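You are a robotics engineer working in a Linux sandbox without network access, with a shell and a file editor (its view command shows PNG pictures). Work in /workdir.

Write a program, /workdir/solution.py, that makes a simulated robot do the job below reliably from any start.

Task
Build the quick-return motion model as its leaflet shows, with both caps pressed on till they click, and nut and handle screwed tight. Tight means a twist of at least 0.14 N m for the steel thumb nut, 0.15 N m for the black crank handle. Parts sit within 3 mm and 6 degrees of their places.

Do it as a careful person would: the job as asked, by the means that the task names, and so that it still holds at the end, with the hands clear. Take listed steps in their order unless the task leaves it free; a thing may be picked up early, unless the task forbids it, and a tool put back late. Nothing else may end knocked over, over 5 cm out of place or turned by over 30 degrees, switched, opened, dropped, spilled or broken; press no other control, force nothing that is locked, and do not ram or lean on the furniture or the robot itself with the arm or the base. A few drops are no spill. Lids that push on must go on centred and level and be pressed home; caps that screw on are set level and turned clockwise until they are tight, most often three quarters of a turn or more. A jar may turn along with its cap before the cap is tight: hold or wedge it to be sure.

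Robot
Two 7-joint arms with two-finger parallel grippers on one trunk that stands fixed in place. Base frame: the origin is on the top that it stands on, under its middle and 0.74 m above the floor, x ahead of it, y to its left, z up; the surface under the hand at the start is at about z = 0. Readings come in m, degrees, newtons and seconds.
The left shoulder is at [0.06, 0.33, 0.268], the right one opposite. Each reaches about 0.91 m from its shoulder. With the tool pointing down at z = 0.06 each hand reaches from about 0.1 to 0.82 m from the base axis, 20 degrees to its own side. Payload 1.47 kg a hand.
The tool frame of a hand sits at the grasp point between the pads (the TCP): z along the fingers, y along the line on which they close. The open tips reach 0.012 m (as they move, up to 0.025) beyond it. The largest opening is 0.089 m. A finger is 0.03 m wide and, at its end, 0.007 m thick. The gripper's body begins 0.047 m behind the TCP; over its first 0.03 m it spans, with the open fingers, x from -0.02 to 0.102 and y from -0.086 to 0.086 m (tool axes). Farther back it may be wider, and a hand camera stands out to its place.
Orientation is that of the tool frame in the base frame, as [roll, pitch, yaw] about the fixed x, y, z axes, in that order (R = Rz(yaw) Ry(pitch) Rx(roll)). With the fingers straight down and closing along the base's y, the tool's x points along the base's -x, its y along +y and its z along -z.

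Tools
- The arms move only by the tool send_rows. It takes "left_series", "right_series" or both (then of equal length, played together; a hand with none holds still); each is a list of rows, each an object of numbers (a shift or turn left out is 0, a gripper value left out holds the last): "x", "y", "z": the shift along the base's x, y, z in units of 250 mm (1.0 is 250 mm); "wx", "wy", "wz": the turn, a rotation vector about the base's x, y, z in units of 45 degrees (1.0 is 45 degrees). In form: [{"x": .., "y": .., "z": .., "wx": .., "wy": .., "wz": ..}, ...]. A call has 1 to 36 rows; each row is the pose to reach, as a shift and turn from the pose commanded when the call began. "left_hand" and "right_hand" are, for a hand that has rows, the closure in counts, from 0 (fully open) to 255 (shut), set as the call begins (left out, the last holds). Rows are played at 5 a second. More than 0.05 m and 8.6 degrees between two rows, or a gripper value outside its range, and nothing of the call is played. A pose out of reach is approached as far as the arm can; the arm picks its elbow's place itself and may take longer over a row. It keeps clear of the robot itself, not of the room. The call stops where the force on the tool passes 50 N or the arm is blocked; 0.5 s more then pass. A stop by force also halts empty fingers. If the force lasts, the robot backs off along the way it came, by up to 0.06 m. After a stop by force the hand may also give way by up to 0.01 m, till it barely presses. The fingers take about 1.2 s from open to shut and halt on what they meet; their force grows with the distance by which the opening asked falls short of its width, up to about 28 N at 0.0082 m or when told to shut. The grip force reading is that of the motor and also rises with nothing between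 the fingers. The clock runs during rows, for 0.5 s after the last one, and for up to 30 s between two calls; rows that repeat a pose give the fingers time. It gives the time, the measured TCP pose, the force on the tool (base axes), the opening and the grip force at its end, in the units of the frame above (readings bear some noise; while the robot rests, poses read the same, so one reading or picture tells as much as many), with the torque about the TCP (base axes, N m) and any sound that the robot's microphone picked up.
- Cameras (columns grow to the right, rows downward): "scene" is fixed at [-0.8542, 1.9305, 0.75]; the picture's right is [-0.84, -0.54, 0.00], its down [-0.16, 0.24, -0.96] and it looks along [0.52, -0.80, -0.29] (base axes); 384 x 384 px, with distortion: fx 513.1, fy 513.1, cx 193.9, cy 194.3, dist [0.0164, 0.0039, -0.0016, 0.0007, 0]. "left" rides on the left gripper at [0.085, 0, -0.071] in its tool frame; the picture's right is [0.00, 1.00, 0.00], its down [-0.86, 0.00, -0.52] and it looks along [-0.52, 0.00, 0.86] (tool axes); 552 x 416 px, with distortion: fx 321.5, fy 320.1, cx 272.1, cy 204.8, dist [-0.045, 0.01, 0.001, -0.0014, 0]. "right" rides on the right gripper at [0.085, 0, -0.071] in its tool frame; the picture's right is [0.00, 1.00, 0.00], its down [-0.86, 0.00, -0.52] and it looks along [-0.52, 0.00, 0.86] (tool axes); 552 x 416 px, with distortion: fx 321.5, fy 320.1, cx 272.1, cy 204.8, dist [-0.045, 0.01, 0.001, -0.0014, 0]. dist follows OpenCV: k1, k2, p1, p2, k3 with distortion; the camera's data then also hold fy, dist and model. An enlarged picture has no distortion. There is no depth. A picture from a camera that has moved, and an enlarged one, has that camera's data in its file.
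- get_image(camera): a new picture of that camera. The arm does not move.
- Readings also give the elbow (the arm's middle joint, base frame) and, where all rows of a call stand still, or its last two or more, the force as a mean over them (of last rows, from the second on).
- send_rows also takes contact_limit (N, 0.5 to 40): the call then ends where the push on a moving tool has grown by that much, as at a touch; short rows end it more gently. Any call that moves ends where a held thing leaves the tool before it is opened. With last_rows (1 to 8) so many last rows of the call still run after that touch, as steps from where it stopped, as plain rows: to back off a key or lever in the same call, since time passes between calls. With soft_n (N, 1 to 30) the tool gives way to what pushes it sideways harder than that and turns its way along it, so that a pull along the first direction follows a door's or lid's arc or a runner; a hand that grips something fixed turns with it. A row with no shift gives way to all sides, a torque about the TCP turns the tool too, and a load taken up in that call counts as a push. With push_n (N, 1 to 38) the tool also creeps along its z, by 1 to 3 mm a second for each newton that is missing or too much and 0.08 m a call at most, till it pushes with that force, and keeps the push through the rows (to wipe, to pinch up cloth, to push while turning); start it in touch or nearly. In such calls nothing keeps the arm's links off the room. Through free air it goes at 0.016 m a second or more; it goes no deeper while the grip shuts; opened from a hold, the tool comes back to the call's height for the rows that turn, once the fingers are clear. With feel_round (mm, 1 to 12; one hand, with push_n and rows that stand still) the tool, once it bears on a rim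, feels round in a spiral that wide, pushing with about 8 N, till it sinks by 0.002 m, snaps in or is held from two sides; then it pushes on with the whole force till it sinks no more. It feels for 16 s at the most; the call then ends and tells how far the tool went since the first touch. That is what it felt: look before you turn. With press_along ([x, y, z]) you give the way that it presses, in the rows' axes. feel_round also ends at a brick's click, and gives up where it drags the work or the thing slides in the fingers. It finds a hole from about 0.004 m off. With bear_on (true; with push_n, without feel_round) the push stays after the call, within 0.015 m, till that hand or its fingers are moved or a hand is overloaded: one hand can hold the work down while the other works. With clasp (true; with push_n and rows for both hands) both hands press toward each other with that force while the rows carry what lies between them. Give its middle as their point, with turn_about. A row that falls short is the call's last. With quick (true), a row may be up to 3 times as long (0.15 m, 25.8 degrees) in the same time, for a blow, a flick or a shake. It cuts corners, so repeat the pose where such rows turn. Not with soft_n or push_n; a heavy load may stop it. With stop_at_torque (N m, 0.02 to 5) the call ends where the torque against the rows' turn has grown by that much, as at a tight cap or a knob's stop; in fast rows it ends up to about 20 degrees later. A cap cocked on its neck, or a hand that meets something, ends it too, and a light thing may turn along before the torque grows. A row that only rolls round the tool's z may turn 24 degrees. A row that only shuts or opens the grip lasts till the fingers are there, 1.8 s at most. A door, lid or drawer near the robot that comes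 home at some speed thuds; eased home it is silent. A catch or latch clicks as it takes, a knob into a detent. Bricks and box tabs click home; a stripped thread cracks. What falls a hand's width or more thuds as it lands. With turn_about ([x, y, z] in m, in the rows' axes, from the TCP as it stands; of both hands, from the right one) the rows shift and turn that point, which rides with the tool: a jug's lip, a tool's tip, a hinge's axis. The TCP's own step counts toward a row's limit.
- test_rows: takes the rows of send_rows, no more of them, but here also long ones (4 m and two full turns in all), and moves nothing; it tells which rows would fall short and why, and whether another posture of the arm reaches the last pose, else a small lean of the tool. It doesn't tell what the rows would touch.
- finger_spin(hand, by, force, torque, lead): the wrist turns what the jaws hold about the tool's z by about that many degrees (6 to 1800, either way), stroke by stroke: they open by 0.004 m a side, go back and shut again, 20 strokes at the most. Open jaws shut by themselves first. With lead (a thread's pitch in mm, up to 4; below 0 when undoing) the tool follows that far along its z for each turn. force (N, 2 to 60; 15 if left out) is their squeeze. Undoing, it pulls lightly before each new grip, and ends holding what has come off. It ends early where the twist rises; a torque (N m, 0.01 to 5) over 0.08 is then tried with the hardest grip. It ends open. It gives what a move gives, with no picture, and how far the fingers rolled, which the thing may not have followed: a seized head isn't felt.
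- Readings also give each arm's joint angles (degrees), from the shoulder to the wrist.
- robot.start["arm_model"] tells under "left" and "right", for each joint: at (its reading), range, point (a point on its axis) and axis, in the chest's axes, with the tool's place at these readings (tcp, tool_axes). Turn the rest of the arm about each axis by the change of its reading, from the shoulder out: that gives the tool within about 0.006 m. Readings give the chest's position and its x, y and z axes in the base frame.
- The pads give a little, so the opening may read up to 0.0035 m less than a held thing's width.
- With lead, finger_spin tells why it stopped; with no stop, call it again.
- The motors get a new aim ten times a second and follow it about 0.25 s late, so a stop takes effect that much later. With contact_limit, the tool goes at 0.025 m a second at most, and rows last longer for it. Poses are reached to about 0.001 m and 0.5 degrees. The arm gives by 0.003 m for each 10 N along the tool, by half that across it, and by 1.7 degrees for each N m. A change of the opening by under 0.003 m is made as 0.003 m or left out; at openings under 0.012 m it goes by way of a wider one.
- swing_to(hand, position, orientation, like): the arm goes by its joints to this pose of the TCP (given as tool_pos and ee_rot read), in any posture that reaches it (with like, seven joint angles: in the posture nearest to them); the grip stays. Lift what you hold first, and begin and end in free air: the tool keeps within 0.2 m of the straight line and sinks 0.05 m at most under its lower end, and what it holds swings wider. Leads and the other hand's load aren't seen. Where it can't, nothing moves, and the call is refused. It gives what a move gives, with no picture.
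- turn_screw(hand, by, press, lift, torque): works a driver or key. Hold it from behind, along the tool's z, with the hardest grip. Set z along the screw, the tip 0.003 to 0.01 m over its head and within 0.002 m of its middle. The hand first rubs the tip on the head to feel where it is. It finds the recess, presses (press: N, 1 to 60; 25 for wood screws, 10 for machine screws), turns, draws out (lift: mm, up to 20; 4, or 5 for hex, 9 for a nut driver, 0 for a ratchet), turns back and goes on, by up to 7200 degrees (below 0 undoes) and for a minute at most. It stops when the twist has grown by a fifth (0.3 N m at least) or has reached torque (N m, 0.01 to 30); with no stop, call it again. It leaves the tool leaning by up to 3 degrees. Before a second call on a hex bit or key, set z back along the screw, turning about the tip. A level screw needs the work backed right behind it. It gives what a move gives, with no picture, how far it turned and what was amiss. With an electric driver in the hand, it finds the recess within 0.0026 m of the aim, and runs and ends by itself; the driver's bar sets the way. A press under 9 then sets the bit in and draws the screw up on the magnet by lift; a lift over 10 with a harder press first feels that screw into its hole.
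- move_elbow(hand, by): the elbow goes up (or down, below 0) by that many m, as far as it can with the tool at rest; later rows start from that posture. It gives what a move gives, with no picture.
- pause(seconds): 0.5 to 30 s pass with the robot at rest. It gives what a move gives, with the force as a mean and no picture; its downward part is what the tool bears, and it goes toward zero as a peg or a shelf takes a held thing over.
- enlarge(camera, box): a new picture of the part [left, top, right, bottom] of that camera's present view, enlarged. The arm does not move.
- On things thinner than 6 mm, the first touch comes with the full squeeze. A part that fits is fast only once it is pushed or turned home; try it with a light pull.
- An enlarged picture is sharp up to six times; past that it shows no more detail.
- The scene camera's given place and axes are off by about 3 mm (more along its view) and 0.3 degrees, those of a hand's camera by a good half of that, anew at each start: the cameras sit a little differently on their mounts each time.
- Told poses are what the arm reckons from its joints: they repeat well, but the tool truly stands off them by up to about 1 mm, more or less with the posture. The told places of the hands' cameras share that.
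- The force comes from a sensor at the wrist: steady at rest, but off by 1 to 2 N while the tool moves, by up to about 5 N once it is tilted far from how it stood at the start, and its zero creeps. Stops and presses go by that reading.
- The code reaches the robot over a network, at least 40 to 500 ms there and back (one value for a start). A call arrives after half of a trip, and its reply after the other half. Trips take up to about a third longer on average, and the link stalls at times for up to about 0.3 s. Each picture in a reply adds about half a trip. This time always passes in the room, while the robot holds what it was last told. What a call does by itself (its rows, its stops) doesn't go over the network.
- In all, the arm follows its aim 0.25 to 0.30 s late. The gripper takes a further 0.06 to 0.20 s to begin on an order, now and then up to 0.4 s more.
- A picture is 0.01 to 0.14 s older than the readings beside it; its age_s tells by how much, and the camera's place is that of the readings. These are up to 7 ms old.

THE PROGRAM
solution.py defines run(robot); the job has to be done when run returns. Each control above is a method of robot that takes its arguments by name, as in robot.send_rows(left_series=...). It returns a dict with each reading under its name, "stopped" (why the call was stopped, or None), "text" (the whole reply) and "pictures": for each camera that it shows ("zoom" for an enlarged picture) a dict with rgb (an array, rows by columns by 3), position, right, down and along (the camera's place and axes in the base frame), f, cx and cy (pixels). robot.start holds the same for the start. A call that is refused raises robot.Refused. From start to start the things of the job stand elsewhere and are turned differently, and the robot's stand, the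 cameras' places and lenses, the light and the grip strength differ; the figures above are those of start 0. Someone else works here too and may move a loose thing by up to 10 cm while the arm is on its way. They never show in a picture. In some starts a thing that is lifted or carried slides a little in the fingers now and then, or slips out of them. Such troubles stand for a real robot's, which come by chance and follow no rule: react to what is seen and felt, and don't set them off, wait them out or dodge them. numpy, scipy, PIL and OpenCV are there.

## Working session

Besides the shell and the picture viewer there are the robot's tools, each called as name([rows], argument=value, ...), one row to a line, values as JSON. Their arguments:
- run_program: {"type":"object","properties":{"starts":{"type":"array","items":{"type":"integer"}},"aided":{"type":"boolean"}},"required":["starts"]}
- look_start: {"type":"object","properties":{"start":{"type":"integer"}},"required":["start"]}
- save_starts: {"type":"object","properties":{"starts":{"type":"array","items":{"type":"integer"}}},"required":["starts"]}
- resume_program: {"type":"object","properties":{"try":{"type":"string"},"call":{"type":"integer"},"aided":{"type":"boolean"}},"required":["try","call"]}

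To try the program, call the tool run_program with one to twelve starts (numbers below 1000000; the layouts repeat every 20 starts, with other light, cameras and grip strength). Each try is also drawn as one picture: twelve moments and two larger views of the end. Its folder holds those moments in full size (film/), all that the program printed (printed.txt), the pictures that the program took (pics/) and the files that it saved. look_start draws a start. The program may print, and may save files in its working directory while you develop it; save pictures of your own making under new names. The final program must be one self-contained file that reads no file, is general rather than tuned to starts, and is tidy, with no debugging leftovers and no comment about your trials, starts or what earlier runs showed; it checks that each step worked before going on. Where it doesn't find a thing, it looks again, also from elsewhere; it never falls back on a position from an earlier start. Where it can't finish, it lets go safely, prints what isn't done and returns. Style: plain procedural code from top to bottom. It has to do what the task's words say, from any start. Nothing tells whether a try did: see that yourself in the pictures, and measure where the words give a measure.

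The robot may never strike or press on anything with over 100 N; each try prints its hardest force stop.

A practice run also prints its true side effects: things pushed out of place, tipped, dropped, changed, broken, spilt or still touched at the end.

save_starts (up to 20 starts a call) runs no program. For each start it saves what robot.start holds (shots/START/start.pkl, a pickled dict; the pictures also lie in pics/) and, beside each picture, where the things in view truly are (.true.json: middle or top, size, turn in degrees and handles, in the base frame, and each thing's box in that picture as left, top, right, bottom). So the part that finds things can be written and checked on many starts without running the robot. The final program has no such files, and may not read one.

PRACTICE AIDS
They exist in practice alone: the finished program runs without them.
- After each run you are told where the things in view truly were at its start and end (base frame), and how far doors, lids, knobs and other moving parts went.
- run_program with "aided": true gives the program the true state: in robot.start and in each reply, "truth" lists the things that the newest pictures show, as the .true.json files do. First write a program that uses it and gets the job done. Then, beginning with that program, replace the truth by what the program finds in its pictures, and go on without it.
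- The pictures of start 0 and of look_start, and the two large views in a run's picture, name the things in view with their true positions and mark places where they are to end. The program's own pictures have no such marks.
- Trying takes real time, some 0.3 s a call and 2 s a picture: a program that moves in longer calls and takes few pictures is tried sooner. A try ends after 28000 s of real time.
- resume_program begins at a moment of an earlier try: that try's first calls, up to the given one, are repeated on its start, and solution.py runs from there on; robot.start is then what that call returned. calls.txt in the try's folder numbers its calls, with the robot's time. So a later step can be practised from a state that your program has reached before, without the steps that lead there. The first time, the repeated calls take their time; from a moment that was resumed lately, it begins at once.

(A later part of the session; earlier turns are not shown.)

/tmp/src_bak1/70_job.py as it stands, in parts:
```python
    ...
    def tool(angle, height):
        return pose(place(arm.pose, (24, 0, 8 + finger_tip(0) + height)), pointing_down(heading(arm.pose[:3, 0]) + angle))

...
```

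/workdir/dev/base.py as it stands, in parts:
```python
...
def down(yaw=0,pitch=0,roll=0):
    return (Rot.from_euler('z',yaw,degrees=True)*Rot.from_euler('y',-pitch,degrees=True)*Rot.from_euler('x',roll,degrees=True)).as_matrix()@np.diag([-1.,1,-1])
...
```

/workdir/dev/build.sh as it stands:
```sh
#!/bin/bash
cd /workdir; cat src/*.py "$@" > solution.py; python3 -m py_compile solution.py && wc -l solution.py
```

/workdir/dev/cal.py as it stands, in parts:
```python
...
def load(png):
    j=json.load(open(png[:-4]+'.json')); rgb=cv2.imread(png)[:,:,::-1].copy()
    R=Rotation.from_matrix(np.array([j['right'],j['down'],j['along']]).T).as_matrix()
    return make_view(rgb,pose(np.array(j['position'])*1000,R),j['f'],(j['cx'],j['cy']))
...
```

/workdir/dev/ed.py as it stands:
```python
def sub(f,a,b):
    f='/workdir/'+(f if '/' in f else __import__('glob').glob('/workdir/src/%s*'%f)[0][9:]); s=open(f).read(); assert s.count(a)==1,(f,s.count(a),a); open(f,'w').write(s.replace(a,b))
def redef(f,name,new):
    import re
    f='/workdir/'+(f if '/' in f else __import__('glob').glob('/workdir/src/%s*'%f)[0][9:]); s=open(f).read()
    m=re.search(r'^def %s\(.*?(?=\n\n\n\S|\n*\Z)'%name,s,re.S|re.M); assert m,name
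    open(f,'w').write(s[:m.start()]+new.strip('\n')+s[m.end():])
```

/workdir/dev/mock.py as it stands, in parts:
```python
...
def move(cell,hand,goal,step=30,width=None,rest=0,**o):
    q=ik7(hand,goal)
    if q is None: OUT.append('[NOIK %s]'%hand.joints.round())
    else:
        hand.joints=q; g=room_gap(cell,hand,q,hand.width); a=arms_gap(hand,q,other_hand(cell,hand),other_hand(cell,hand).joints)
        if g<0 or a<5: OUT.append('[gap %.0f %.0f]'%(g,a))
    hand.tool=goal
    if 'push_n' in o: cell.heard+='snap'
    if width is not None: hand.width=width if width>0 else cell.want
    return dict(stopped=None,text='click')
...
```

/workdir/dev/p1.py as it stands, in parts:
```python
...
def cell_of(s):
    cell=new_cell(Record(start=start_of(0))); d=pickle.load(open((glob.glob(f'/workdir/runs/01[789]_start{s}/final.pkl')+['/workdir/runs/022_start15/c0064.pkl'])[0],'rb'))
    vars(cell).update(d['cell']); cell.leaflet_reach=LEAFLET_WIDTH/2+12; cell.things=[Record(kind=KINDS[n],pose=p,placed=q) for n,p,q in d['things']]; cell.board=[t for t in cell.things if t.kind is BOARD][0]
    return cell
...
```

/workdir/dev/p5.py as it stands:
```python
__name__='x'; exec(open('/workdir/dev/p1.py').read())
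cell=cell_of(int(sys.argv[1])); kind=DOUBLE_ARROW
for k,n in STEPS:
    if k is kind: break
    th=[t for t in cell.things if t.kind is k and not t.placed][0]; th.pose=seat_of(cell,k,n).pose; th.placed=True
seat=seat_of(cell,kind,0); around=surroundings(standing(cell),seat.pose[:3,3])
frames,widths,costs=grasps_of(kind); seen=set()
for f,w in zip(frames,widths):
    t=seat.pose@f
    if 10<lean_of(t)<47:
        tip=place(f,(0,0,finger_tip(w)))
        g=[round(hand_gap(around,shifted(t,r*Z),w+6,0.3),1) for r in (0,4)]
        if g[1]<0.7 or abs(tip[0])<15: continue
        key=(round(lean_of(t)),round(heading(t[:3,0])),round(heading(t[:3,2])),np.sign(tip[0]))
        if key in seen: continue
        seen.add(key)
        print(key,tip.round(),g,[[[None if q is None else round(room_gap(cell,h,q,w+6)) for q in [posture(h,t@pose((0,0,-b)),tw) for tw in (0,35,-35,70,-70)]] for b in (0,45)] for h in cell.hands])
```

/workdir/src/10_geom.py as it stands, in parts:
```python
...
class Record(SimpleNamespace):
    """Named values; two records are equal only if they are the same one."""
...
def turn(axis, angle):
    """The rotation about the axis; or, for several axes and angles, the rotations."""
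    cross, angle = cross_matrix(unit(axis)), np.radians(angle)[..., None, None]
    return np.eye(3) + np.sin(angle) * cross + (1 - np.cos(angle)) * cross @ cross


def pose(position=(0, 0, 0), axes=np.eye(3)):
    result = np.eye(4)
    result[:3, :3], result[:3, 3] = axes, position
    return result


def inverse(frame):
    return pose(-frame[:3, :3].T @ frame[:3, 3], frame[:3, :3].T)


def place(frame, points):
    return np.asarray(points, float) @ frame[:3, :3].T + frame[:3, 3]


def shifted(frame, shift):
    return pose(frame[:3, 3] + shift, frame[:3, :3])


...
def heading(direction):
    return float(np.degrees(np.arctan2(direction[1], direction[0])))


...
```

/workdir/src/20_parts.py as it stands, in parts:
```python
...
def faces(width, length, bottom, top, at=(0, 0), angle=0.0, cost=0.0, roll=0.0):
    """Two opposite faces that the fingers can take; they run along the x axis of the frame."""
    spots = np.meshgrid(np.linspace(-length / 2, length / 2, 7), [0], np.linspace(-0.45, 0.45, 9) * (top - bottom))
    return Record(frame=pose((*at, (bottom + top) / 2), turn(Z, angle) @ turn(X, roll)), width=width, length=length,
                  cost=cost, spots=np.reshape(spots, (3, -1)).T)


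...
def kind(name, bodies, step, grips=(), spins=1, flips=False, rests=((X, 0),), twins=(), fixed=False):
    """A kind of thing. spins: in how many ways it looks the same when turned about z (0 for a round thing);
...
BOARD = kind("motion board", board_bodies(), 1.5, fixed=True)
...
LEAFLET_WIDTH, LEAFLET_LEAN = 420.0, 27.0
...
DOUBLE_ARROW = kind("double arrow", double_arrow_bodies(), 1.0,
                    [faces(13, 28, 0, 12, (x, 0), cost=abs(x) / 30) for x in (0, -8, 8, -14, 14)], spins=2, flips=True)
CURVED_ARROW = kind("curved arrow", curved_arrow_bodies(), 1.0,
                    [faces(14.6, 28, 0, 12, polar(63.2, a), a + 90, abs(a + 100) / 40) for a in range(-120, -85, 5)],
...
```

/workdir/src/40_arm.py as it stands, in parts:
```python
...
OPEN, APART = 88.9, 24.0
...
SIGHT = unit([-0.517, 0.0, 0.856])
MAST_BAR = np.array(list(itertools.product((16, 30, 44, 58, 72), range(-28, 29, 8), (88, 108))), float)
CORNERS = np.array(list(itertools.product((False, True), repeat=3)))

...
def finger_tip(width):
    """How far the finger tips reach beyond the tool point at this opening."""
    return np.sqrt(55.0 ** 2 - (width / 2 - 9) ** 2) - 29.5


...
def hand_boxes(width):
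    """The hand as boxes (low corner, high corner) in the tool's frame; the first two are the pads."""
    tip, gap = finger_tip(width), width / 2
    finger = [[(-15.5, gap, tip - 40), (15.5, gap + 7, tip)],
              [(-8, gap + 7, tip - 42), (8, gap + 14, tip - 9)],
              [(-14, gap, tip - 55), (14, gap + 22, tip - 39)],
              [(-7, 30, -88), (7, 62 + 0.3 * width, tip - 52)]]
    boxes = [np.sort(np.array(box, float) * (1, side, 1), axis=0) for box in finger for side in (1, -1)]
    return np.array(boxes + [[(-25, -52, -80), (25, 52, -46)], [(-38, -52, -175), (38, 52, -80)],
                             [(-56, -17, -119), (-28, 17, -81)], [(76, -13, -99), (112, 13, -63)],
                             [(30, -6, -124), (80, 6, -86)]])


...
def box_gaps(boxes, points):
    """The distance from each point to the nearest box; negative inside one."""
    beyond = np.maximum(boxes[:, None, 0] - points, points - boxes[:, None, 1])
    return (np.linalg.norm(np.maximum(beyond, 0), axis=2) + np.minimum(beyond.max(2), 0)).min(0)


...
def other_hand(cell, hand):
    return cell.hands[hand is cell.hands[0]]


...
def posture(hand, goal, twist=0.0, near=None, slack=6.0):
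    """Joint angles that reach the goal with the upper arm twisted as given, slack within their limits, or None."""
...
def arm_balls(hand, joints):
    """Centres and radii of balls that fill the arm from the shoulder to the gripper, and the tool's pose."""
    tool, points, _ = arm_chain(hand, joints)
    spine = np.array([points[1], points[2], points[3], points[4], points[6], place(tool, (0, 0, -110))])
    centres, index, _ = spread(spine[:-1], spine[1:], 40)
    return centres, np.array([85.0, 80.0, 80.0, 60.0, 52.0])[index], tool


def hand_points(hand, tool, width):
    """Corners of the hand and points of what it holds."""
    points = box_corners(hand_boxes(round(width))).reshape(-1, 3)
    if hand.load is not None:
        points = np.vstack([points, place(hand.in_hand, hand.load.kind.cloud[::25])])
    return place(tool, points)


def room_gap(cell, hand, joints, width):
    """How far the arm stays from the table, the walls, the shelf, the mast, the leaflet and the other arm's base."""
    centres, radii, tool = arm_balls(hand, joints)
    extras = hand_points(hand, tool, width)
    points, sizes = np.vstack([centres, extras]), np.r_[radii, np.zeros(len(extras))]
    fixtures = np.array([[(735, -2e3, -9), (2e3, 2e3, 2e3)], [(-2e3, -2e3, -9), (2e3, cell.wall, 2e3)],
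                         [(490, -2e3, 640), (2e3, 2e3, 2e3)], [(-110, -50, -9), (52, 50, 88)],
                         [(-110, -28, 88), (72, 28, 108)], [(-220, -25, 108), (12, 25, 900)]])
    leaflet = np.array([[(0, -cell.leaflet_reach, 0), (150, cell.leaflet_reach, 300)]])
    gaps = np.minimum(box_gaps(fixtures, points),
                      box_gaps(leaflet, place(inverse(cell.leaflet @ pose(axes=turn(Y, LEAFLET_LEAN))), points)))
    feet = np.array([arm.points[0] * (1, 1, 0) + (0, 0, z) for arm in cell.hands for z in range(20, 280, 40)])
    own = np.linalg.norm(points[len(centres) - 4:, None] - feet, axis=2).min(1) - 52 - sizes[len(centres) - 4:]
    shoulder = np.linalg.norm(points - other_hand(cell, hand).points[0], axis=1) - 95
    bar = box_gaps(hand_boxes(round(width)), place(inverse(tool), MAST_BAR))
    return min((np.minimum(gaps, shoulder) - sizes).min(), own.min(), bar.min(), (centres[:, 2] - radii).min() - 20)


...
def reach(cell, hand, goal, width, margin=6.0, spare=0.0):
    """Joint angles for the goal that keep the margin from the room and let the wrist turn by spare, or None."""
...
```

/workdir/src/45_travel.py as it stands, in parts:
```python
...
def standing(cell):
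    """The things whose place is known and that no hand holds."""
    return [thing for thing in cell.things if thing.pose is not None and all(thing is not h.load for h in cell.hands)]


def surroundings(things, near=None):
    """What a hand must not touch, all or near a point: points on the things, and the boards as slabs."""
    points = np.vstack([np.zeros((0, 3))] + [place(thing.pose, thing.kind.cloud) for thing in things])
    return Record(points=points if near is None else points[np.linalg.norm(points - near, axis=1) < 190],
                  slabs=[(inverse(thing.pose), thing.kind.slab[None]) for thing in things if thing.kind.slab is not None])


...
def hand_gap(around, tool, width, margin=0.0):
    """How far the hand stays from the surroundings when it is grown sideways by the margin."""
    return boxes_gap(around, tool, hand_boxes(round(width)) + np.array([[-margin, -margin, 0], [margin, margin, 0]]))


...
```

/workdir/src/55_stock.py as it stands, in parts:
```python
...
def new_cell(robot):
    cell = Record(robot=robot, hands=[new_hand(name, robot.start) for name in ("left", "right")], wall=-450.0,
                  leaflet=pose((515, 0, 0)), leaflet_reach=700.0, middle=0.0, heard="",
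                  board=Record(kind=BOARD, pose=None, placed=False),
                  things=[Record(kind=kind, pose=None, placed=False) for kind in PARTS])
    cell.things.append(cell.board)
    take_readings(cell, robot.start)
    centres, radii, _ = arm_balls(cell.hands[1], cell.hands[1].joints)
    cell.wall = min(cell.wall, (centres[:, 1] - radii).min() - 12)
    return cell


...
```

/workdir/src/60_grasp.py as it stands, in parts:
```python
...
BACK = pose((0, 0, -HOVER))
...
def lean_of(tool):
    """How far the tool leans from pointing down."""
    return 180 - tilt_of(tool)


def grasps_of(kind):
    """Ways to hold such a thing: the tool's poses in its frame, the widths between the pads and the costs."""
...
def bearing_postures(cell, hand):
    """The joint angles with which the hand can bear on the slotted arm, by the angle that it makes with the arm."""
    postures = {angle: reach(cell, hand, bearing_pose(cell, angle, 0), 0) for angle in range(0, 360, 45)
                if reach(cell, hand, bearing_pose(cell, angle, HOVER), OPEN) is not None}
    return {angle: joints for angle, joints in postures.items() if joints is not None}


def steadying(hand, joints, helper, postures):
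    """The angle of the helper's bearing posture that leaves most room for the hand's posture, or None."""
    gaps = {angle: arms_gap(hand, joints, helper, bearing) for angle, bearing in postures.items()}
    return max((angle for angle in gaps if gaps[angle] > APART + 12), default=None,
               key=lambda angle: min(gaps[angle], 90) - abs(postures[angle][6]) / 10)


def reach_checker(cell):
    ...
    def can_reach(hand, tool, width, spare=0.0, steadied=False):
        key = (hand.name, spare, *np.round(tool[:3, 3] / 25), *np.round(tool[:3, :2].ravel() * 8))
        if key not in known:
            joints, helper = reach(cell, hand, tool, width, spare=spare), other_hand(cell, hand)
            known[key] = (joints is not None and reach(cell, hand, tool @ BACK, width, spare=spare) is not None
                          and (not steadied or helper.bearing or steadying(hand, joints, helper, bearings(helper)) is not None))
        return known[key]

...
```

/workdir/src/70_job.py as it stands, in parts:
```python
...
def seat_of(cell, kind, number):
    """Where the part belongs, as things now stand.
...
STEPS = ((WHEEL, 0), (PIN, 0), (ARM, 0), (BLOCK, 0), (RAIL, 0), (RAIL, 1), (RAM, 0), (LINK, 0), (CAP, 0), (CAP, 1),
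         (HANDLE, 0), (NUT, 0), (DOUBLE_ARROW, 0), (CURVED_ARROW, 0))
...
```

View /workdir/v/a.png

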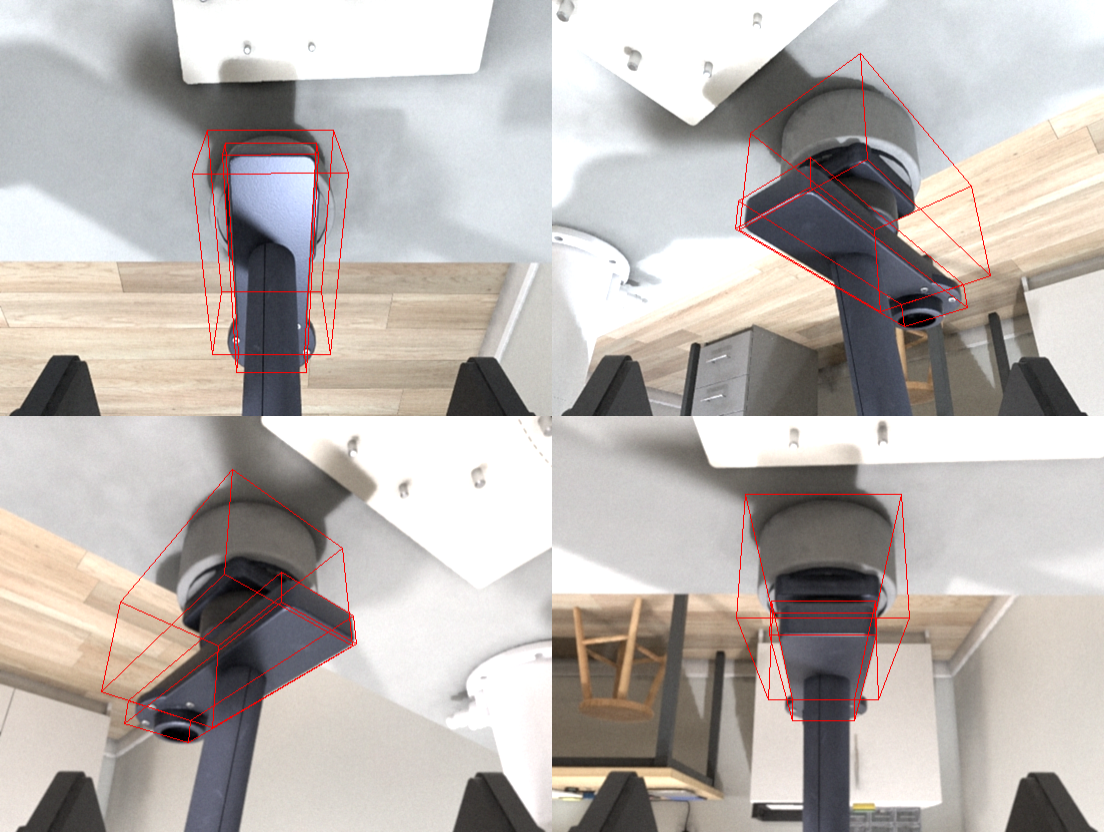

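```bash
cd /workdir; python3 - <<'E'
import pickle,glob
for s in range(0,40):
    try: d=pickle.load(open(f'/workdir/shots/{s}/start.pkl','rb'))
    except Exception as e: continue
    print(s,d.get('head pan, tilt'),end='; ')
print([k for k in d])
E
python3 - <<'E'
exec(open('/workdir/dev/ed.py').read())
sub('40','(7, 62 + 0.3 * width, tip - 52)','(7, 54 + 0.38 * width, tip - 52)')
sub('40','''[(-110, -50, -9), (52, 50, 88)],
                         [(-110, -28, 88), (72, 28, 108)], [(-220, -25, 108), (12, 25, 900)]])''','''[(-110, -50, -9), (50, 50, 52)],
                         [(-110, -38, 52), (38, 38, 88)], [(-110, -28, 88), (72, 28, 108)],
                         [(-220, -25, 108), (12, 25, 900)]])''')
E
dev/build.sh; python3 dev/p5.py 8 | sed 's/None/-/g; s/np.float64//g' | grep "^(45\|^(30"
```

```text
0 None; 1 None; 2 None; 3 None; 4 None; 5 None; 6 None; 7 None; 8 None; 9 None; 10 None; 11 None; 12 None; 13 None; 14 None; 15 [-7.6, 68.8]; 16 [-8.3, 59.7]; 17 None; 18 None; 19 None; ['stopped', 'text', 'time', 'left_tool_pos', 'left_ee_rot', 'left_contact_force', 'left_moment', 'left_gripper_width', 'left_finger_force', 'left_joint angles', 'left_elbow', 'right_tool_pos', 'right_ee_rot', 'right_contact_force', 'right_moment', 'right_gripper_width', 'right_finger_force', 'right_joint angles', 'right_elbow', 'chest position', 'chest axes', 'pictures', 'arm_model']
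2226 solution.py
(30, -88, 92, (-1.0)) [-17.   0.   8.] [(0.4), (3.6)] [[[-7, -7, -19, -7, -80], [5, 5, -17, 5, -70]], [[-7, -7, -, -7, -7], [5, 5, -, 5, 5]]]
(30, 92, 92, (-1.0)) [-17.   0.   8.] [(0.4), (3.6)] [[[-, -, -19, -7, -80], [-, -, -17, 5, -70]], [[-7, -7, -7, -7, -7], [5, 5, -, 5, 5]]]
(45, 92, 92, (-1.0)) [-15.   0.  11.] [(-0.5), (2.3)] [[[-, -, -52, -4, -95], [-, -, -51, 19, -103]], [[-4, -4, -, -4, -], [19, -, -, -, -]]]
(30, -88, -88, (1.0)) [17.  0.  8.] [(0.4), (3.6)] [[[-8, -8, -8, -8, -8], [-2, -2, -, -2, -2]], [[-, -, -19, -8, -68], [-, -, -20, -2, -72]]]
(45, -88, -88, (1.0)) [15.  0. 11.] [(0.1), (3.5)] [[[-, -7, -, -7, -], [-, 13, -, -, -]], [[-, -, -54, -7, -103], [-, -, -57, 13, -91]]]
(45, 92, -88, (1.0)) [15. -0. 11.] [(0.1), (3.5)] [[[-, -7, -, -7, -], [-, 13, -, -, -]], [[-7, -7, -55, -7, -104], [-4, 13, -57, 13, -92]]]
(30, 92, -88, (1.0)) [17. -0.  8.] [(0.4), (3.6)] [[[-, -8, -, -8, -8], [-2, -2, -, -2, -2]], [[-8, -8, -19, -8, -69], [-2, -2, -20, -2, -72]]]
```

```bash
cd /workdir; cat > dev/p5.py <<'E'
__name__='x'; exec(open('/workdir/dev/p1.py').read())
cell=cell_of(int(sys.argv[1])); kind=DOUBLE_ARROW
for k,n in STEPS:
    if k is kind: break
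    th=[t for t in cell.things if t.kind is k and not t.placed][0]; th.pose=seat_of(cell,k,n).pose; th.placed=True
seat=seat_of(cell,kind,0); around=surroundings(standing(cell),seat.pose[:3,3])
frames,widths,costs=grasps_of(kind); seen={}
for f,w in zip(frames,widths):
    t=seat.pose@f
    if 20<lean_of(t)<62:
        tip=place(f,(0,0,finger_tip(w)))
        g=[round(hand_gap(around,shifted(t,r*Z),w+6,0.3),1) for r in (0,4)]
        if g[1]<0.7 or box_gaps(hand_boxes(round(w+2)),place(inverse(f),kind.cloud)).min()<0.2: continue
        key=(round(lean_of(t)),round(heading(t[:3,0])),round(heading(t[:3,2])))
        bar=box_gaps(hand_boxes(round(w+6)), place(inverse(t), MAST_BAR)).min()
        if key not in seen or bar>seen[key][0]: seen[key]=(bar,t,w,tip,g)
for key,(bar,t,w,tip,g) in sorted(seen.items()):
        print(key,round(bar),tip.round(),g,[[[None if q is None else round(room_gap(cell,h,q,w+6)) for q in [posture(h,t@pose((0,0,-b)),tw) for tw in (0,35,-35,70,-70)]] for b in (0,45)] for h in cell.hands])
E
for s in 8 2; do python3 dev/p5.py $s | sed 's/None/-/g; s/np.float64//g'; done
```

```text
(30, -88, -88) -4 [-7.  0.  5.] [(-3.3), (0.7)] [[[-, -6, -, -6, -], [13, 13, -, -, 13]], [[-, -, -29, -6, -92], [-, -, -31, 13, -83]]]
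(30, -88, 92) 7 [9. 0. 8.] [(0.1), (3.5)] [[[2, 2, -30, 2, -87], [7, 23, -29, 23, -84]], [[2, 2, -, 2, -], [-, -, -, -, -]]]
(30, 92, -88) -4 [-9. -0.  8.] [(0.1), (3.5)] [[[-, -7, -, -7, -], [-, 14, -, -, -]], [[-7, -7, -29, -7, -93], [1, 14, -31, 14, -83]]]
(30, 92, 92) 7 [9. 0. 8.] [(0.1), (3.5)] [[[-, -, -30, 2, -87], [-, -, -29, 23, -84]], [[2, 2, -, 2, -], [-, -, -, -, -]]]
(45, -88, -88) 9 [-7.  0. 11.] [(0.1), (3.5)] [[[-, 5, -, 5, -], [-, -, -, -, 25]], [[-, -, -61, 5, -90], [-, -, -62, 19, -102]]]
(45, -88, 92) 19 [ 7.  0. 11.] [(-1.7), (1.1)] [[[6, 12, -56, 12, -101], [3, 14, -60, 20, -90]], [[12, 12, -, -, -], [-, -, -, -, -]]]
(45, 92, -88) 9 [-7. -0. 11.] [(0.1), (3.5)] [[[-, 5, -, 5, -], [-, -, -, -, 25]], [[-3, 5, -61, 5, -90], [-4, 16, -63, 19, -102]]]
(45, 92, 92) 19 [ 7.  0. 11.] [(-1.7), (1.1)] [[[-, 12, -56, 12, -101], [-, -, -60, 20, -90]], [[12, 12, -, -, -], [-, -, -, -, -]]]
(60, -88, -88) 20 [-4.  0. 14.] [(0.6), (3.5)] [[[-, -, -, -, -], [-, -, -, -, -]], [[-, -10, -80, 3, -99], [-, -47, -83, -34, -88]]]
(30, -88, -87) 13 [-9.  0.  8.] [(0.1), (3.5)] [[[-, 10, -, 10, -], [-, -, -, -, -]], [[-, -, -35, 10, -90], [-, -, -34, 34, -93]]]
(30, -88, 92) -3 [9. 0. 7.] [(-0.7), (3.1)] [[[-4, -4, -14, -3, -78], [10, 10, -14, 10, -66]], [[-3, -3, -, -3, -3], [10, 10, -, 10, 10]]]
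(30, 92, -87) 13 [-9. -0.  8.] [(0.1), (3.5)] [[[-, 10, -, 10, -], [-, -, -, -, -]], [[6, 10, -35, 10, -90], [4, 34, -34, 34, -94]]]
(30, 92, 92) -3 [8. 0. 6.] [(-1.6), (2.4)] [[[-, -, -14, -3, -78], [-, -, -14, 9, -66]], [[-3, -3, -3, -3, -3], [9, 9, -, 9, 9]]]
(45, -88, -87) 27 [-7.  0. 11.] [(0.1), (3.5)] [[[-, 19, -, -, -], [-, -, -, -, -]], [[-, -, -64, 19, -103], [-, -, -66, 5, -92]]]
(45, -87, 92) 5 [ 7.  0. 11.] [(-1.7), (1.1)] [[[4, 4, -46, 4, -92], [11, 28, -48, 28, -104]], [[4, 4, -, 4, -], [28, -, -, -, -]]]
(45, 92, -87) 27 [-7. -0. 11.] [(0.1), (3.5)] [[[-, 19, -, -, -], [-, -, -, -, -]], [[1, 19, -64, 19, -103], [-7, 0, -66, 4, -92]]]
(45, 93, 92) 5 [ 7.  0. 11.] [(-1.7), (1.1)] [[[-, -, -46, 4, -92], [-, -, -48, 28, -104]], [[4, 4, -, 4, -], [28, -, -, -, -]]]
(60, -88, -88) 38 [-4.  0. 14.] [(0.6), (3.5)] [[[-, -, -, -, -], [-, -, -, -, -]], [[-, -25, -83, -10, -96], [-, -, -83, -46, -101]]]
```

```bash
cd /workdir; python3 - <<'E'
exec(open('/workdir/dev/ed.py').read())
sub('60','''        key = (hand.name, spare, *np.round(tool[:3, 3] / 25), *np.round(tool[:3, :2].ravel() * 8))
''','''        grain = 25 if np.linalg.norm(tool[:2, 3]) > 200 else 4
        key = (hand.name, spare, *np.round(tool[:3, 3] / grain), *np.round(tool[:3, :2].ravel() * 8))
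''')
E
dev/build.sh; (PM=1 timeout 500 python3 dev/mock.py 2 > /tmp/m2.txt 2>&1 &  PM=1 timeout 500 python3 dev/mock.py 8 > /tmp/m8.txt 2>&1; wait); tail -n 3 /tmp/m2.txt /tmp/m8.txt | cut -c1-1200
```

```text
2227 solution.py
==> /tmp/m2.txt <==
left [126.52  16.43  43.14] 92.34984323505428 0.15880969592799943 [[None, -5, None, -5, None], [None, 6, None, -4, 7]] 0 1.44542525014678
left [126.52  16.45  43.14] -87.65015676494573 0.15880969592799943 [[-5, -5, -5, -5, -5], [6, 6, 6, -4, 7]] 0 1.4454252501466307
2 101s 193 | whe l0.7 | pin | arm l1.2 | blo l4.3+11p15 | rai r0.8 | rai r1.1 | ram r0.7 | lin r1.2p15 | cap l0.7 | cap l3.9p90 lay 25 r0.6 | han l0.4 | nut r0.9 | arr r1.7 lay 0 l1.0 l0.7 FAIL(0 at [340. 326.  14.]) 90s | arr r1.9

==> /tmp/m8.txt <==
right [117.55  -4.51  42.46] -87.8559527127273 0.06186719244470851 [[-7, -7, None, -7, None], [6, 6, None, -10, 6]] 0 1.4454252697353098
right [117.56  -4.52  42.46] 92.1440472872727 0.06186719244470851 [[-7, -7, -7, -7, -7], [6, 6, 6, -10, 6]] 0 1.4454252697352388
8 110s 202 | whe l1.2 | pin l0.7 | arm l1.0 | blo l4.6+11 | rai r0.9 | rai l2.9p15 [gap -1 98] | ram r0.7 | lin r1.7p15 | cap l0.6 | cap r5.7p180 [gap -7 121] lay 115 l4.0p90 25 r1.4 14s | han l0.4 | nut l0.7 | arr r0.8 lay 0 r0.7 FAIL(0 at [ 310. -325.   14.]) 85s | arr r1.8
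```

```bash
cd /workdir; python3 - <<'E'
exec(open('/workdir/dev/ed.py').read())
sub('40','''MAST_BAR = np.array(list(itertools.product((16, 30, 44, 58, 72), range(-28, 29, 8), (88, 108))), float)
''','''MAST = np.array([[(-110, -50, -9), (50, 50, 52)], [(-110, -38, 52), (38, 38, 91)], [(-110, -22, 91), (69, 22, 105)],
                 [(-220, -25, 105), (12, 25, 900)]], float)
MAST_BAR = np.array(list(itertools.product((17, 30, 43, 56, 69), range(-22, 23, 11), (91, 105))), float)
''')
redef('40','room_gap','''
def room_gap(cell, hand, joints, width):
    """How far the arm stays from the table, the walls, the shelf, the mast, the leaflet and the arms' bases."""
    centres, radii, tool = arm_balls(hand, joints)
    extras = hand_points(hand, tool, width)
    points, sizes = np.vstack([centres, extras]), np.r_[radii, np.zeros(len(extras))]
    walls = np.array([[(735, -2e3, -9), (2e3, 2e3, 2e3)], [(-2e3, -2e3, -9), (2e3, cell.wall, 2e3)],
                      [(490, -2e3, 640), (2e3, 2e3, 2e3)]])
    leaflet = np.array([[(0, -cell.leaflet_reach, 0), (150, cell.leaflet_reach, 300)]])
    gaps = np.min([box_gaps(walls, points), box_gaps(MAST, place(inverse(cell.mast), points)),
                   box_gaps(leaflet, place(inverse(cell.leaflet @ pose(axes=turn(Y, LEAFLET_LEAN))), points)),
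                   np.linalg.norm(points - other_hand(cell, hand).points[0], axis=1) - 95], axis=0)
    feet = np.array([arm.points[0] * (1, 1, 0) + (0, 0, z) for arm in cell.hands for z in range(20, 280, 40)])
    own = np.linalg.norm(points[len(centres) - 4:, None] - feet, axis=2).min(1) - 52 - sizes[len(centres) - 4:]
    bar = box_gaps(hand_boxes(round(width)), place(inverse(tool) @ cell.mast, MAST_BAR))
    return min((gaps - sizes).min(), own.min(), bar.min(), (centres[:, 2] - radii).min() - 20)
''')
sub('55','''                  board=Record(kind=BOARD, pose=None, placed=False),
''','''                  mast=pose(axes=turn(Z, robot.start.get("head pan, tilt", (0, 0))[0])),
                  board=Record(kind=BOARD, pose=None, placed=False),
''')
sub('dev/p5.py','if g[1]<0.7 or','if g[0]<1.2 or')
E
dev/build.sh;for s in 8 2; do python3 dev/p5.py $s | sed 's/None/-/g; s/np.float64//g'; done
```

```text
2228 solution.py
```

```bash
cd /workdir; python3 - <<'E'
exec(open('/workdir/dev/ed.py').read())
sub('20','''[faces(13, 28, 0, 12, (x, 0), cost=abs(x) / 30) for x in (0, -8, 8, -14, 14)], spins=2, flips=True)''','''[faces(13, 28, 0, 12, (x, 0), cost=abs(x) / 30) for x in (0, -8, 8, -14, 14)]
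                    + [faces(13, 10, 0, 12, (x, 0), cost=1.5) for x in (-21, -17, 17, 21)], spins=2, flips=True)''')
E
dev/build.sh;for s in 8 2; do python3 dev/p5.py $s | sed 's/None/-/g; s/np.float64//g'; done;  (timeout 500 python3 dev/mock.py 2 > /tmp/m2.txt 2>&1 &  timeout 500 python3 dev/mock.py 8 > /tmp/m8.txt 2>&1; wait); tail -n 3 /tmp/m2.txt /tmp/m8.txt | cut -c1-1200
```

```text
2229 solution.py
(30, -88, -88) -2 [-9.  0. 10.] [(2.1), (5.0)] [[[-, -4, -, -4, -], [-, -, -, -, -]], [[-, -, -28, -4, -92], [-, -, -30, 19, -82]]]
(30, -88, 92) 9 [8. 0. 9.] [(1.3), (4.3)] [[[7, 7, -29, 7, -87], [7, 29, -28, 29, -83]], [[7, 7, -, 7, -], [-, -, -, -, -]]]
(30, 92, -88) -2 [-8. -0.  9.] [(1.3), (4.3)] [[[-, -4, -, -4, -], [-, 19, -, -, -]], [[-4, -4, -28, -4, -92], [2, 19, -30, 19, -82]]]
(30, 92, 92) 9 [ 9.  0. 10.] [(2.1), (5.0)] [[[-, -, -29, 8, -86], [-, -, -28, 29, -83]], [[7, 7, -, 8, -], [-, -, -, -, -]]]
(30, -88, -87) 17 [-9.  0. 10.] [(2.1), (5.0)] [[[16, 16, -, 16, -], [-, -, -, -, -]], [[-, -, -34, 16, -89], [-, -, -33, 40, -93]]]
(30, -88, 92) 2 [8. 0. 9.] [(1.3), (4.3)] [[[2, 2, -13, 2, -76], [15, 17, -13, 17, -65]], [[2, 2, -, 2, 2], [17, 17, -, 17, -]]]
(30, 92, -87) 17 [-9. -0. 10.] [(2.1), (5.0)] [[[16, 16, -, 16, -], [-, -, -, -, -]], [[6, 16, -34, 16, -89], [4, 38, -33, 40, -93]]]
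(30, 92, 92) 2 [8. 0. 9.] [(1.3), (4.3)] [[[-, -, -13, 2, -76], [-, -, -13, 17, -65]], [[2, 2, 2, 2, 2], [17, 17, -, 17, -]]]
==> /tmp/m2.txt <==
2 19s 163 | whe l0.7 | pin | arm l1.2 | blo l4.3+11p15 | rai r0.8 | rai r1.1 | ram r0.7 | lin r1.2p15 | cap l0.7 | cap l3.9p90 lay 25 r0.6 | han l0.4 | nut r0.9 | arr r6.0+11p30 | arr r1.9

==> /tmp/m8.txt <==
8 40s 174 | whe l1.2 | pin l0.7 | arm l1.0 | blo l4.6+11 | rai r0.9 | rai l2.9p15 [gap -1 98] | ram r0.7 | lin r1.7p15 | cap l0.6 | cap r5.7p180 [gap -7 121] lay 115 l4.0p90 25 r1.4 13s | han l0.4 | nut l0.7 | arr r5.5p45 16s | arr r1.8
```

```bash
cd /workdir; python3 - <<'E'
exec(open('/workdir/dev/ed.py').read())
sub('dev/mock.py',"""OUT.append('[gap %.0f %.0f]'%(g,a))""","""OUT.append('[gap %.0f %.0f %s %s l%.0f %s]'%(g,a,sys._getframe(1).f_code.co_name,goal[:3,3].round(),lean_of(goal),q.round()))""")
E
(timeout 550 python3 dev/mock.py 8 0 1 3 4 5 6 7 9 > /tmp/m2.txt 2>&1 &  timeout 550 python3 dev/mock.py 10 11 12 13 14 15 16 17 18 19 > /tmp/m8.txt 2>&1; wait); cat /tmp/m2.txt /tmp/m8.txt | cut -c1-700
```

```text
8 41s 174 | whe l1.2 | pin l0.7 | arm l1.0 | blo l4.6+11 | rai r0.9 | rai l2.9p15 [gap -1 98 lift [ 190. -336.  118.] l15 [ 76.  40.  -1.  82.  15.  49. -56.]] | ram r0.7 | lin r1.7p15 | cap l0.6 | cap r5.7p180 [gap -7 121 lift [164. 215. 107.] l0 [ 79.  24.   0. 106.  -0.  50. -26.]] lay 115 l4.0p90 25 r1.4 13s | han l0.4 | nut l0.7 | arr r5.5p45 17s | arr r1.8
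0 26s 162 | whe l1.0 | pin l1.9p15 14s | arm l3.2+11 | blo l4.2 | rai r1.2 | rai r0.8 | ram r0.9 | lin r1.6p15 | cap l0.6 | cap l5.8p45 lay 25 r1.1 | han l0.4 | nut l0.2 | arr r1.3 | arr r1.9
1 18s 159 | whe l4.0p30 | pin l0.7 | arm l1.8 | blo l2.7 | rai r2.8+7p90 l2.4 [gap 123 -21 set_fingers [377. -38. 207.] l90 [ 18.  -7.   0. 164. 126.  76. -72.]] | rai r1.5 | ram r0.8 | lin r1.8p15 | cap l0.7 | cap r1.3 | han l0.4 | nut l0.2 | arr r1.1 | arr r1.5
3 14s 170 | whe r1.2 | pin l0.7 | arm l3.7+11 | blo l2.8 | rai r1.0 | rai r0.7 | ram l1.4 | lin l2.7 | cap l0.6 | cap l3.2 | han l1.5 | nut shove True [24.  9.  0.] l1.1+11 | arr r2.3+11 | arr r2.0
4 13s 157 | whe r1.6 | pin l0.7 | arm l1.0 | blo l2.7 | rai r3.1+11 | rai r1.4 | ram r0.8 | lin r2.0p15 | cap l1.0 | cap r1.4 | han l0.4 | nut l0.2 | arr r1.7 | arr r1.9
5 22s 189 | whe l0.8 | pin l0.7 | arm l3.2+11 | blo r4.8+11p30 lay 0 r2.7 | rai r1.0 | rai r0.9 | ram r0.8 | lin r1.9p15 | cap l1.0 | cap l0.8 lay 0 r0.8 | han l0.4 | nut l0.2 | arr r1.6 FAIL(12 at [ 492. -350.   12.]) | arr l2.5
6 12s 158 | whe r1.0 | pin l1.1 | arm l1.8 | blo r3.0 | rai r2.1+11 | rai r0.9 | ram r0.7 | lin r1.4p15 | cap r1.0 | cap r0.9 | han r0.4 | nut l0.3 | arr r4.0+7 | arr r1.9
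7 16s 164 | whe r1.1 | pin l0.6 | arm l2.0 | blo l2.9 | rai r0.7 | rai r1.6 | ram l4.0p30 [gap -1 95 lift [ 190. -359.  128.] l9 [ 53.  73.  71.  44. -56.  87.  93.]] | lin r1.7p15 | cap l0.7 | cap r1.2 | han l0.6 | nut l0.5 | arr r2.6 | arr r1.9
9 12s 158 | whe r1.6 | pin r0.7 | arm l1.3 | blo r2.9 | rai r0.6 | rai r1.0 | ram | lin r1.5p15 | cap r1.0 | cap r1.4 | han l0.8 | nut r0.3 | arr r1.0 | arr r2.1
10 49s 162 | whe r1.1 | pin l0.6 | arm l1.5 | blo l4.8p75 lay 10 r3.0 | rai r1.0 | rai r2.3p15 | ram r2.2p15 | lin r1.9p15 | cap l1.0 | cap r2.9+7 [Tr arm-39] 35s | han l0.6 | nut l0.7 | arr r1.0 | arr r1.9
11 19s 168 | whe l0.9 | pin l0.7 | arm l2.9 | blo l4.8p75 lay 10 l2.8 | rai l1.9 | rai r3.3p15 | ram l3.2p45 lay 0 l1.2 | lin r1.2p15 | cap r1.1 | cap r1.4 | han l1.5 | nut r1.0 | arr | arr r2.0
12 16s 169 | whe l4.0p30 | pin l0.6 | arm l1.5 | blo l2.9 | rai r1.1 | rai l1.2 | ram r0.8 | lin r1.6p15 | cap l0.6 | cap l1.2 lay 0 r1.4 | han l0.6 | nut l0.3 | arr r1.3 | arr l2.0
13 12s 159 | whe r2.5p15 | pin l0.7 | arm l1.9 | blo l3.1 | rai r1.0 | rai r1.3 | ram l1.6 | lin r1.7p15 | cap r1.3 | cap | han l0.4 | nut l1.7 | arr r1.3 | arr r1.6
14 14s 171 | whe r2.0 | pin l0.7 | arm l1.0 | blo l2.7 | rai r1.2 | rai l3.0p90 r1.7 [gap 130 -16 set_fingers [406.  55. 207.] l90 [ 16.  -6.   0. 163. 128.  75. -72.]] | ram r1.0 | lin r1.7p15 | cap l0.8 | cap r1.4 | han r1.5 | nut l2.7p30 lay 10 r0.3 | arr r1.1 | arr r1.8
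15 13s 159 | whe r1.7 | pin l0.7 | arm l1.4 | blo l2.8 | rai r1.7 | rai r2.0 | ram r0.6 | lin r1.2p15 [Tr noroute] r2.1p15 | cap l1.7 | cap r1.3 | han l0.6 | nut l0.2 | arr r2.4p15 | arr r2.0
16 11s 160 | whe l0.9 | pin r0.7 | arm l1.3 | blo l2.8 | rai r1.1 | rai r0.8 | ram r0.9 | lin r1.2p15 [Tr noroute] r2.0p15 | cap l0.9 | cap r1.4 | han l1.5 | nut r0.7 | arr r1.1 | arr r2.1
17 26s 171 | whe l1.1 | pin r5.3p180 lay 115 l5.7+11p30 [gap -1 223 advance [ 462. -104.   32.] l60 [ 21.  59.   2.  95. -89. -54.  30.]] [gap -2 221 advance [ 462. -109.   29.] l60 [ 22.  60.   2.  95. -89. -54.  30.]] [gap -2 221 set_fingers [ 462. -109.   29.] l60 [ 22.  60.   2.  95. -89. -54.  30.]] 14s | arm l1.1 | blo r3.2 | rai r1.2 | rai r2.3p15 | ram r0.8 | lin r1.7p15 | cap r1.2 | cap l1.1 lay 0 r0.8 | han l0.8 | nut l0.6 | arr r1.7 | arr r2.2
```

```bash
cd /workdir; python3 - <<'E'
exec(open('/workdir/dev/ed.py').read())
redef('60','reach_checker','''
def reach_checker(cell):
    """A test of whether a hand can take a pose, which doesn't try poses close to one that it has turned down."""
    refused, bearings = set(), functools.cache(lambda helper: bearing_postures(cell, helper))

    def can_reach(hand, tool, width, spare=0.0, steadied=False):
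        grain = 25 if np.linalg.norm(tool[:2, 3]) > 200 else 4
        key = (hand.name, spare, *np.round(tool[:3, 3] / grain), *np.round(tool[:3, :2].ravel() * 8))
        joints = None if key in refused else reach(cell, hand, tool, width, spare=spare)
        helper = other_hand(cell, hand)
        if joints is None or reach(cell, hand, tool @ BACK, OPEN if spare == 0 else width, 8, spare) is None or \\
                (steadied and not helper.bearing and steadying(hand, joints, helper, bearings(helper)) is None):
            refused.add(key)
        return key not in refused

    return can_reach
''')
E
dev/build.sh; (timeout 550 python3 dev/mock.py 8 0 1 2 3 4 5 6 7 9 > /tmp/m2.txt 2>&1 &  timeout 550 python3 dev/mock.py 10 11 12 13 14 15 16 17 18 19 > /tmp/m8.txt 2>&1; wait); cat /tmp/m2.txt /tmp/m8.txt | cut -c1-700 | sed 's/| whe [^|]*//; s/| han [^|]*//'
```

```text
2230 solution.py
8 46s 174 | pin l0.7 | arm l1.0 | blo l4.6+11 | rai r0.9 | rai l2.9p15 [gap -1 98 lift [ 190. -336.  118.] l15 [ 76.  40.  -1.  82.  15.  49. -56.]] | ram r0.7 | lin r1.7p15 | cap l0.6 | cap r5.7p180 [gap -7 121 lift [164. 215. 107.] l0 [ 79.  24.   0. 106.  -0.  50. -26.]] lay 115 l4.0p90 25 r1.4 15s | nut l0.7 | arr r5.5p45 19s | arr r1.8
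0 30s 162 | pin l1.9p15 17s | arm l3.2+11 | blo l4.2 | rai r1.2 | rai r0.8 | ram r0.9 | lin r1.6p15 | cap l0.6 | cap l5.8p45 lay 25 r1.1 | nut l0.2 | arr r1.3 | arr r1.9
1 19s 159 | pin l0.7 | arm l1.8 | blo l2.7 | rai r2.8+7p90 l2.6 [gap 123 -21 set_fingers [377. -38. 207.] l90 [ 18.  -7.   0. 164. 126.  76. -72.]] | rai r1.5 | ram r0.8 | lin r1.8p15 | cap l0.7 | cap r1.3 | nut l0.2 | arr r1.1 | arr r1.5
2 19s 163 | pin | arm l1.2 | blo l4.3+11p15 | rai r0.8 | rai r1.1 | ram r0.7 | lin r1.2p15 | cap l0.7 | cap l3.9p90 lay 25 r0.6 | nut r0.9 | arr r6.0+11p30 | arr r1.9
3 15s 170 | pin l0.7 | arm l3.7+11 | blo l2.8 | rai r1.0 | rai r0.7 | ram l1.4 | lin l2.7 | cap l0.6 | cap l3.2 | nut shove True [24.  9.  0.] l1.1+11 | arr r2.3+11 | arr r2.0
4 13s 157 | pin l0.7 | arm l1.0 | blo l2.7 | rai r3.1+11 | rai r1.4 | ram r0.8 | lin r2.0p15 | cap l1.0 | cap r1.4 | nut l0.2 | arr r1.7 | arr r1.9
5 17s 168 | pin l0.7 | arm l3.4+11 | blo r4.8+11p30 lay 0 r2.7 | rai r1.0 | rai r0.9 | ram r0.8 | lin r1.9p15 | cap l1.0 | cap l0.8 lay 0 r0.8 | nut l0.2 | arr r2.2 | arr l2.5
6 13s 158 | pin l1.1 | arm l1.8 | blo r3.0 | rai r2.1+11 | rai r0.9 | ram r0.7 | lin r1.4p15 | cap r1.0 | cap r0.9 | nut l0.3 | arr r4.0+7 | arr r1.9
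7 20s 167 | pin l0.6 | arm l2.0 | blo l2.9 | rai r0.7 | rai r1.6 | ram r2.4p45 lay 0 r0.7 | lin r1.7p15 | cap l0.7 | cap r1.2 | nut l0.5 | arr r2.6 | arr r1.9
9 13s 158 | pin r0.7 | arm l1.3 | blo r2.9 | rai r0.6 | rai r1.0 | ram | lin r1.5p15 | cap r1.0 | cap r1.4 | nut r0.3 | arr r1.0 | arr r2.1
10 52s 162 | pin l0.6 | arm l1.5 | blo l4.8p75 lay 10 r3.0 | rai r1.0 | rai r2.3p15 | ram r2.2p15 | lin r1.9p15 | cap l1.0 | cap r2.9+7 [Tr arm-39] 37s | nut l0.7 | arr r1.0 | arr r1.9
11 22s 168 | pin l0.7 | arm l2.9 | blo l4.8p75 lay 10 l2.8 | rai l1.9 | rai r3.3p15 | ram l3.2p45 lay 0 l1.2 | lin r1.2p15 | cap r1.1 | cap r1.4 | nut r1.0 | arr | arr r2.0
12 17s 169 | pin l0.6 | arm l1.5 | blo l2.9 | rai r1.1 | rai l1.2 | ram r0.8 | lin r1.6p15 | cap l0.6 | cap l1.2 lay 0 r1.4 | nut l0.3 | arr r1.3 | arr l2.0
13 13s 159 | pin l0.7 | arm l1.9 | blo l3.1 | rai r1.0 | rai r1.3 | ram l1.6 | lin r1.7p15 | cap r1.3 | cap | nut l1.7 | arr r1.3 | arr r1.6
14 14s 171 | pin l0.7 | arm l1.0 | blo l2.7 | rai r1.2 | rai l3.0p90 r1.7 [gap 130 -16 set_fingers [406.  55. 207.] l90 [ 16.  -6.   0. 163. 128.  75. -72.]] | ram r1.0 | lin r1.7p15 | cap l0.8 | cap r1.4 | nut l2.7p30 lay 10 r0.3 | arr r1.1 | arr r1.8
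15 14s 159 | pin l0.7 | arm l1.4 | blo l2.8 | rai r1.7 | rai r2.0 | ram r0.6 | lin r1.2p15 [Tr noroute] r2.1p15 | cap l1.7 | cap r1.3 | nut l0.2 | arr r2.4p15 | arr r2.0
16 12s 160 | pin r0.7 | arm l1.3 | blo l2.8 | rai r1.1 | rai r0.8 | ram r0.9 | lin r1.2p15 [Tr noroute] r2.0p15 | cap l0.9 | cap r1.4 | nut r0.7 | arr r1.1 | arr r2.1
17 29s 171 | pin r5.3p180 lay 115 l5.7+11p30 [gap -1 223 advance [ 462. -104.   32.] l60 [ 21.  59.   2.  95. -89. -54.  30.]] [gap -2 221 advance [ 462. -109.   29.] l60 [ 22.  60.   2.  95. -89. -54.  30.]] [gap -2 221 set_fingers [ 462. -109.   29.] l60 [ 22.  60.   2.  95. -89. -54.  30.]] 16s | arm l1.1 | blo r3.2 | rai r1.2 | rai r2.3p15 | ram r0.8 | lin r1.7p15 | cap r1.2 | cap l1.1 lay 0 r0.8 | nut l0.6 | arr r1.7 | arr r2.2
```

```bash
cd /workdir; dev/build.sh dev/t_log.py
```

```text
2379 solution.py
```

run_program(starts=[0,1,2,3,4,5,8], aided=true)

```text
start 0: the simulator could not run this start; take another

start 1: the simulator could not run this start; take another

start 2: the simulator could not run this start; take another

start 3: the simulator could not run this start; take another

start 4: the simulator could not run this start; take another

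start 5: the program ran to its end; ended at 2233 s after 958 calls; force stops 0; side effects: none; picture: runs/028_start5/film.png
truly, at the start (base frame, m): motion board middle [0.271, -0.044, 0.028], turned -89.0 degrees; blue crank wheel middle [0.282, 0.282, 0.027], turned -91.0 degrees; orange timing pin middle [0.513, 0.258, 0.026], turned -29.0 degrees; yellow slotted arm middle [0.269, 0.392, 0.025], turned 13.0 degrees; brass slide block middle [0.194, 0.253, 0.011], turned -42.0 degrees; guide rail middle [0.33, -0.29, 0.015], turned 157.0 degrees; guide rail middle [0.318, -0.395, 0.015], turned -94.0 degrees; green ram middle [0.437, -0.481, 0.03], turned -71.0 degrees; black link middle [0.235, -0.437, 0.021], turned -1.0 degrees; curved red arrow middle [0.208, -0.269, 0.014], turned -153.0 degrees; double red arrow middle [0.491, -0.351, 0.012], turned -148.0 degrees; white push cap middle [0.541, 0.316, 0.007], turned -179.0 degrees; white push cap middle [0.287, 0.152, 0.007], turned 6.0 degrees; steel thumb nut middle [0.375, 0.277, 0.015], turned 91.0 degrees; black crank handle middle [0.467, 0.359, 0.019], turned -98.0 degrees; parts board middle [0.321, -0.36, 0.009], turned -91.0 degrees
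truly, at the end (base frame, m): motion board middle [0.271, -0.045, 0.028], turned -89.0 degrees; blue crank wheel middle [0.303, -0.015, 0.038], turned -88.0 degrees; orange timing pin middle [0.27, -0.015, 0.026], turned -33.0 degrees; yellow slotted arm middle [0.324, -0.014, 0.048], turned -77.0 degrees; guide rail middle [0.237, -0.149, 0.023], turned 91.0 degrees; guide rail middle [0.236, -0.11, 0.023], turned -89.0 degrees; green ram middle [0.274, -0.128, 0.038], turned -89.0 degrees; black link middle [0.311, -0.121, 0.048], turned 11.0 degrees; curved red arrow middle [0.246, -0.013, 0.022], turned -88.0 degrees; double red arrow middle [0.237, -0.181, 0.022], turned -89.0 degrees; white push cap middle [0.348, -0.114, 0.058], turned -153.0 degrees; white push cap middle [0.274, -0.128, 0.058], turned -22.0 degrees; steel thumb nut middle [0.301, 0.086, 0.051], turned 50.0 degrees; black crank handle middle [0.325, -0.014, 0.058], turned -164.0 degrees; parts board middle [0.321, -0.36, 0.009], turned -91.0 degrees; parts board middle [0.356, 0.319, 0.014], turned -88.0 degrees

start 8: the simulator could not run this start; take another
```

```bash
cd /workdir; ls -d runs/028*; for d in runs/028*; do echo $d $(ls $d | wc -l); tail -n 2 $d/log.txt 2>/dev/null | cut -c1-200; done; free -m; df -h /workdir | tail -1; du -sh runs
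```

```text
runs/028_start0
runs/028_start1
runs/028_start2
runs/028_start3
runs/028_start4
runs/028_start5
runs/028_start8
runs/028_start0 4
runs/028_start1 5
runs/028_start2 5
runs/028_start3 5
runs/028_start4 5
runs/028_start5 226
 958 2231  seated True e0.57 d [0.2 0.4 0. ] truth vs seat err [-0.3  0.  -0.8] tilt 0/0
 958 2231 END real 3257 cpu 254 rss 712
runs/028_start8 5
               total        used        free      shared  buff/cache   available
Mem:            3984         237        3835          13          71        3747
Swap:              0           0           0
/dev/vda        252G  5.4G   76G   7% /
3.1G	runs
```

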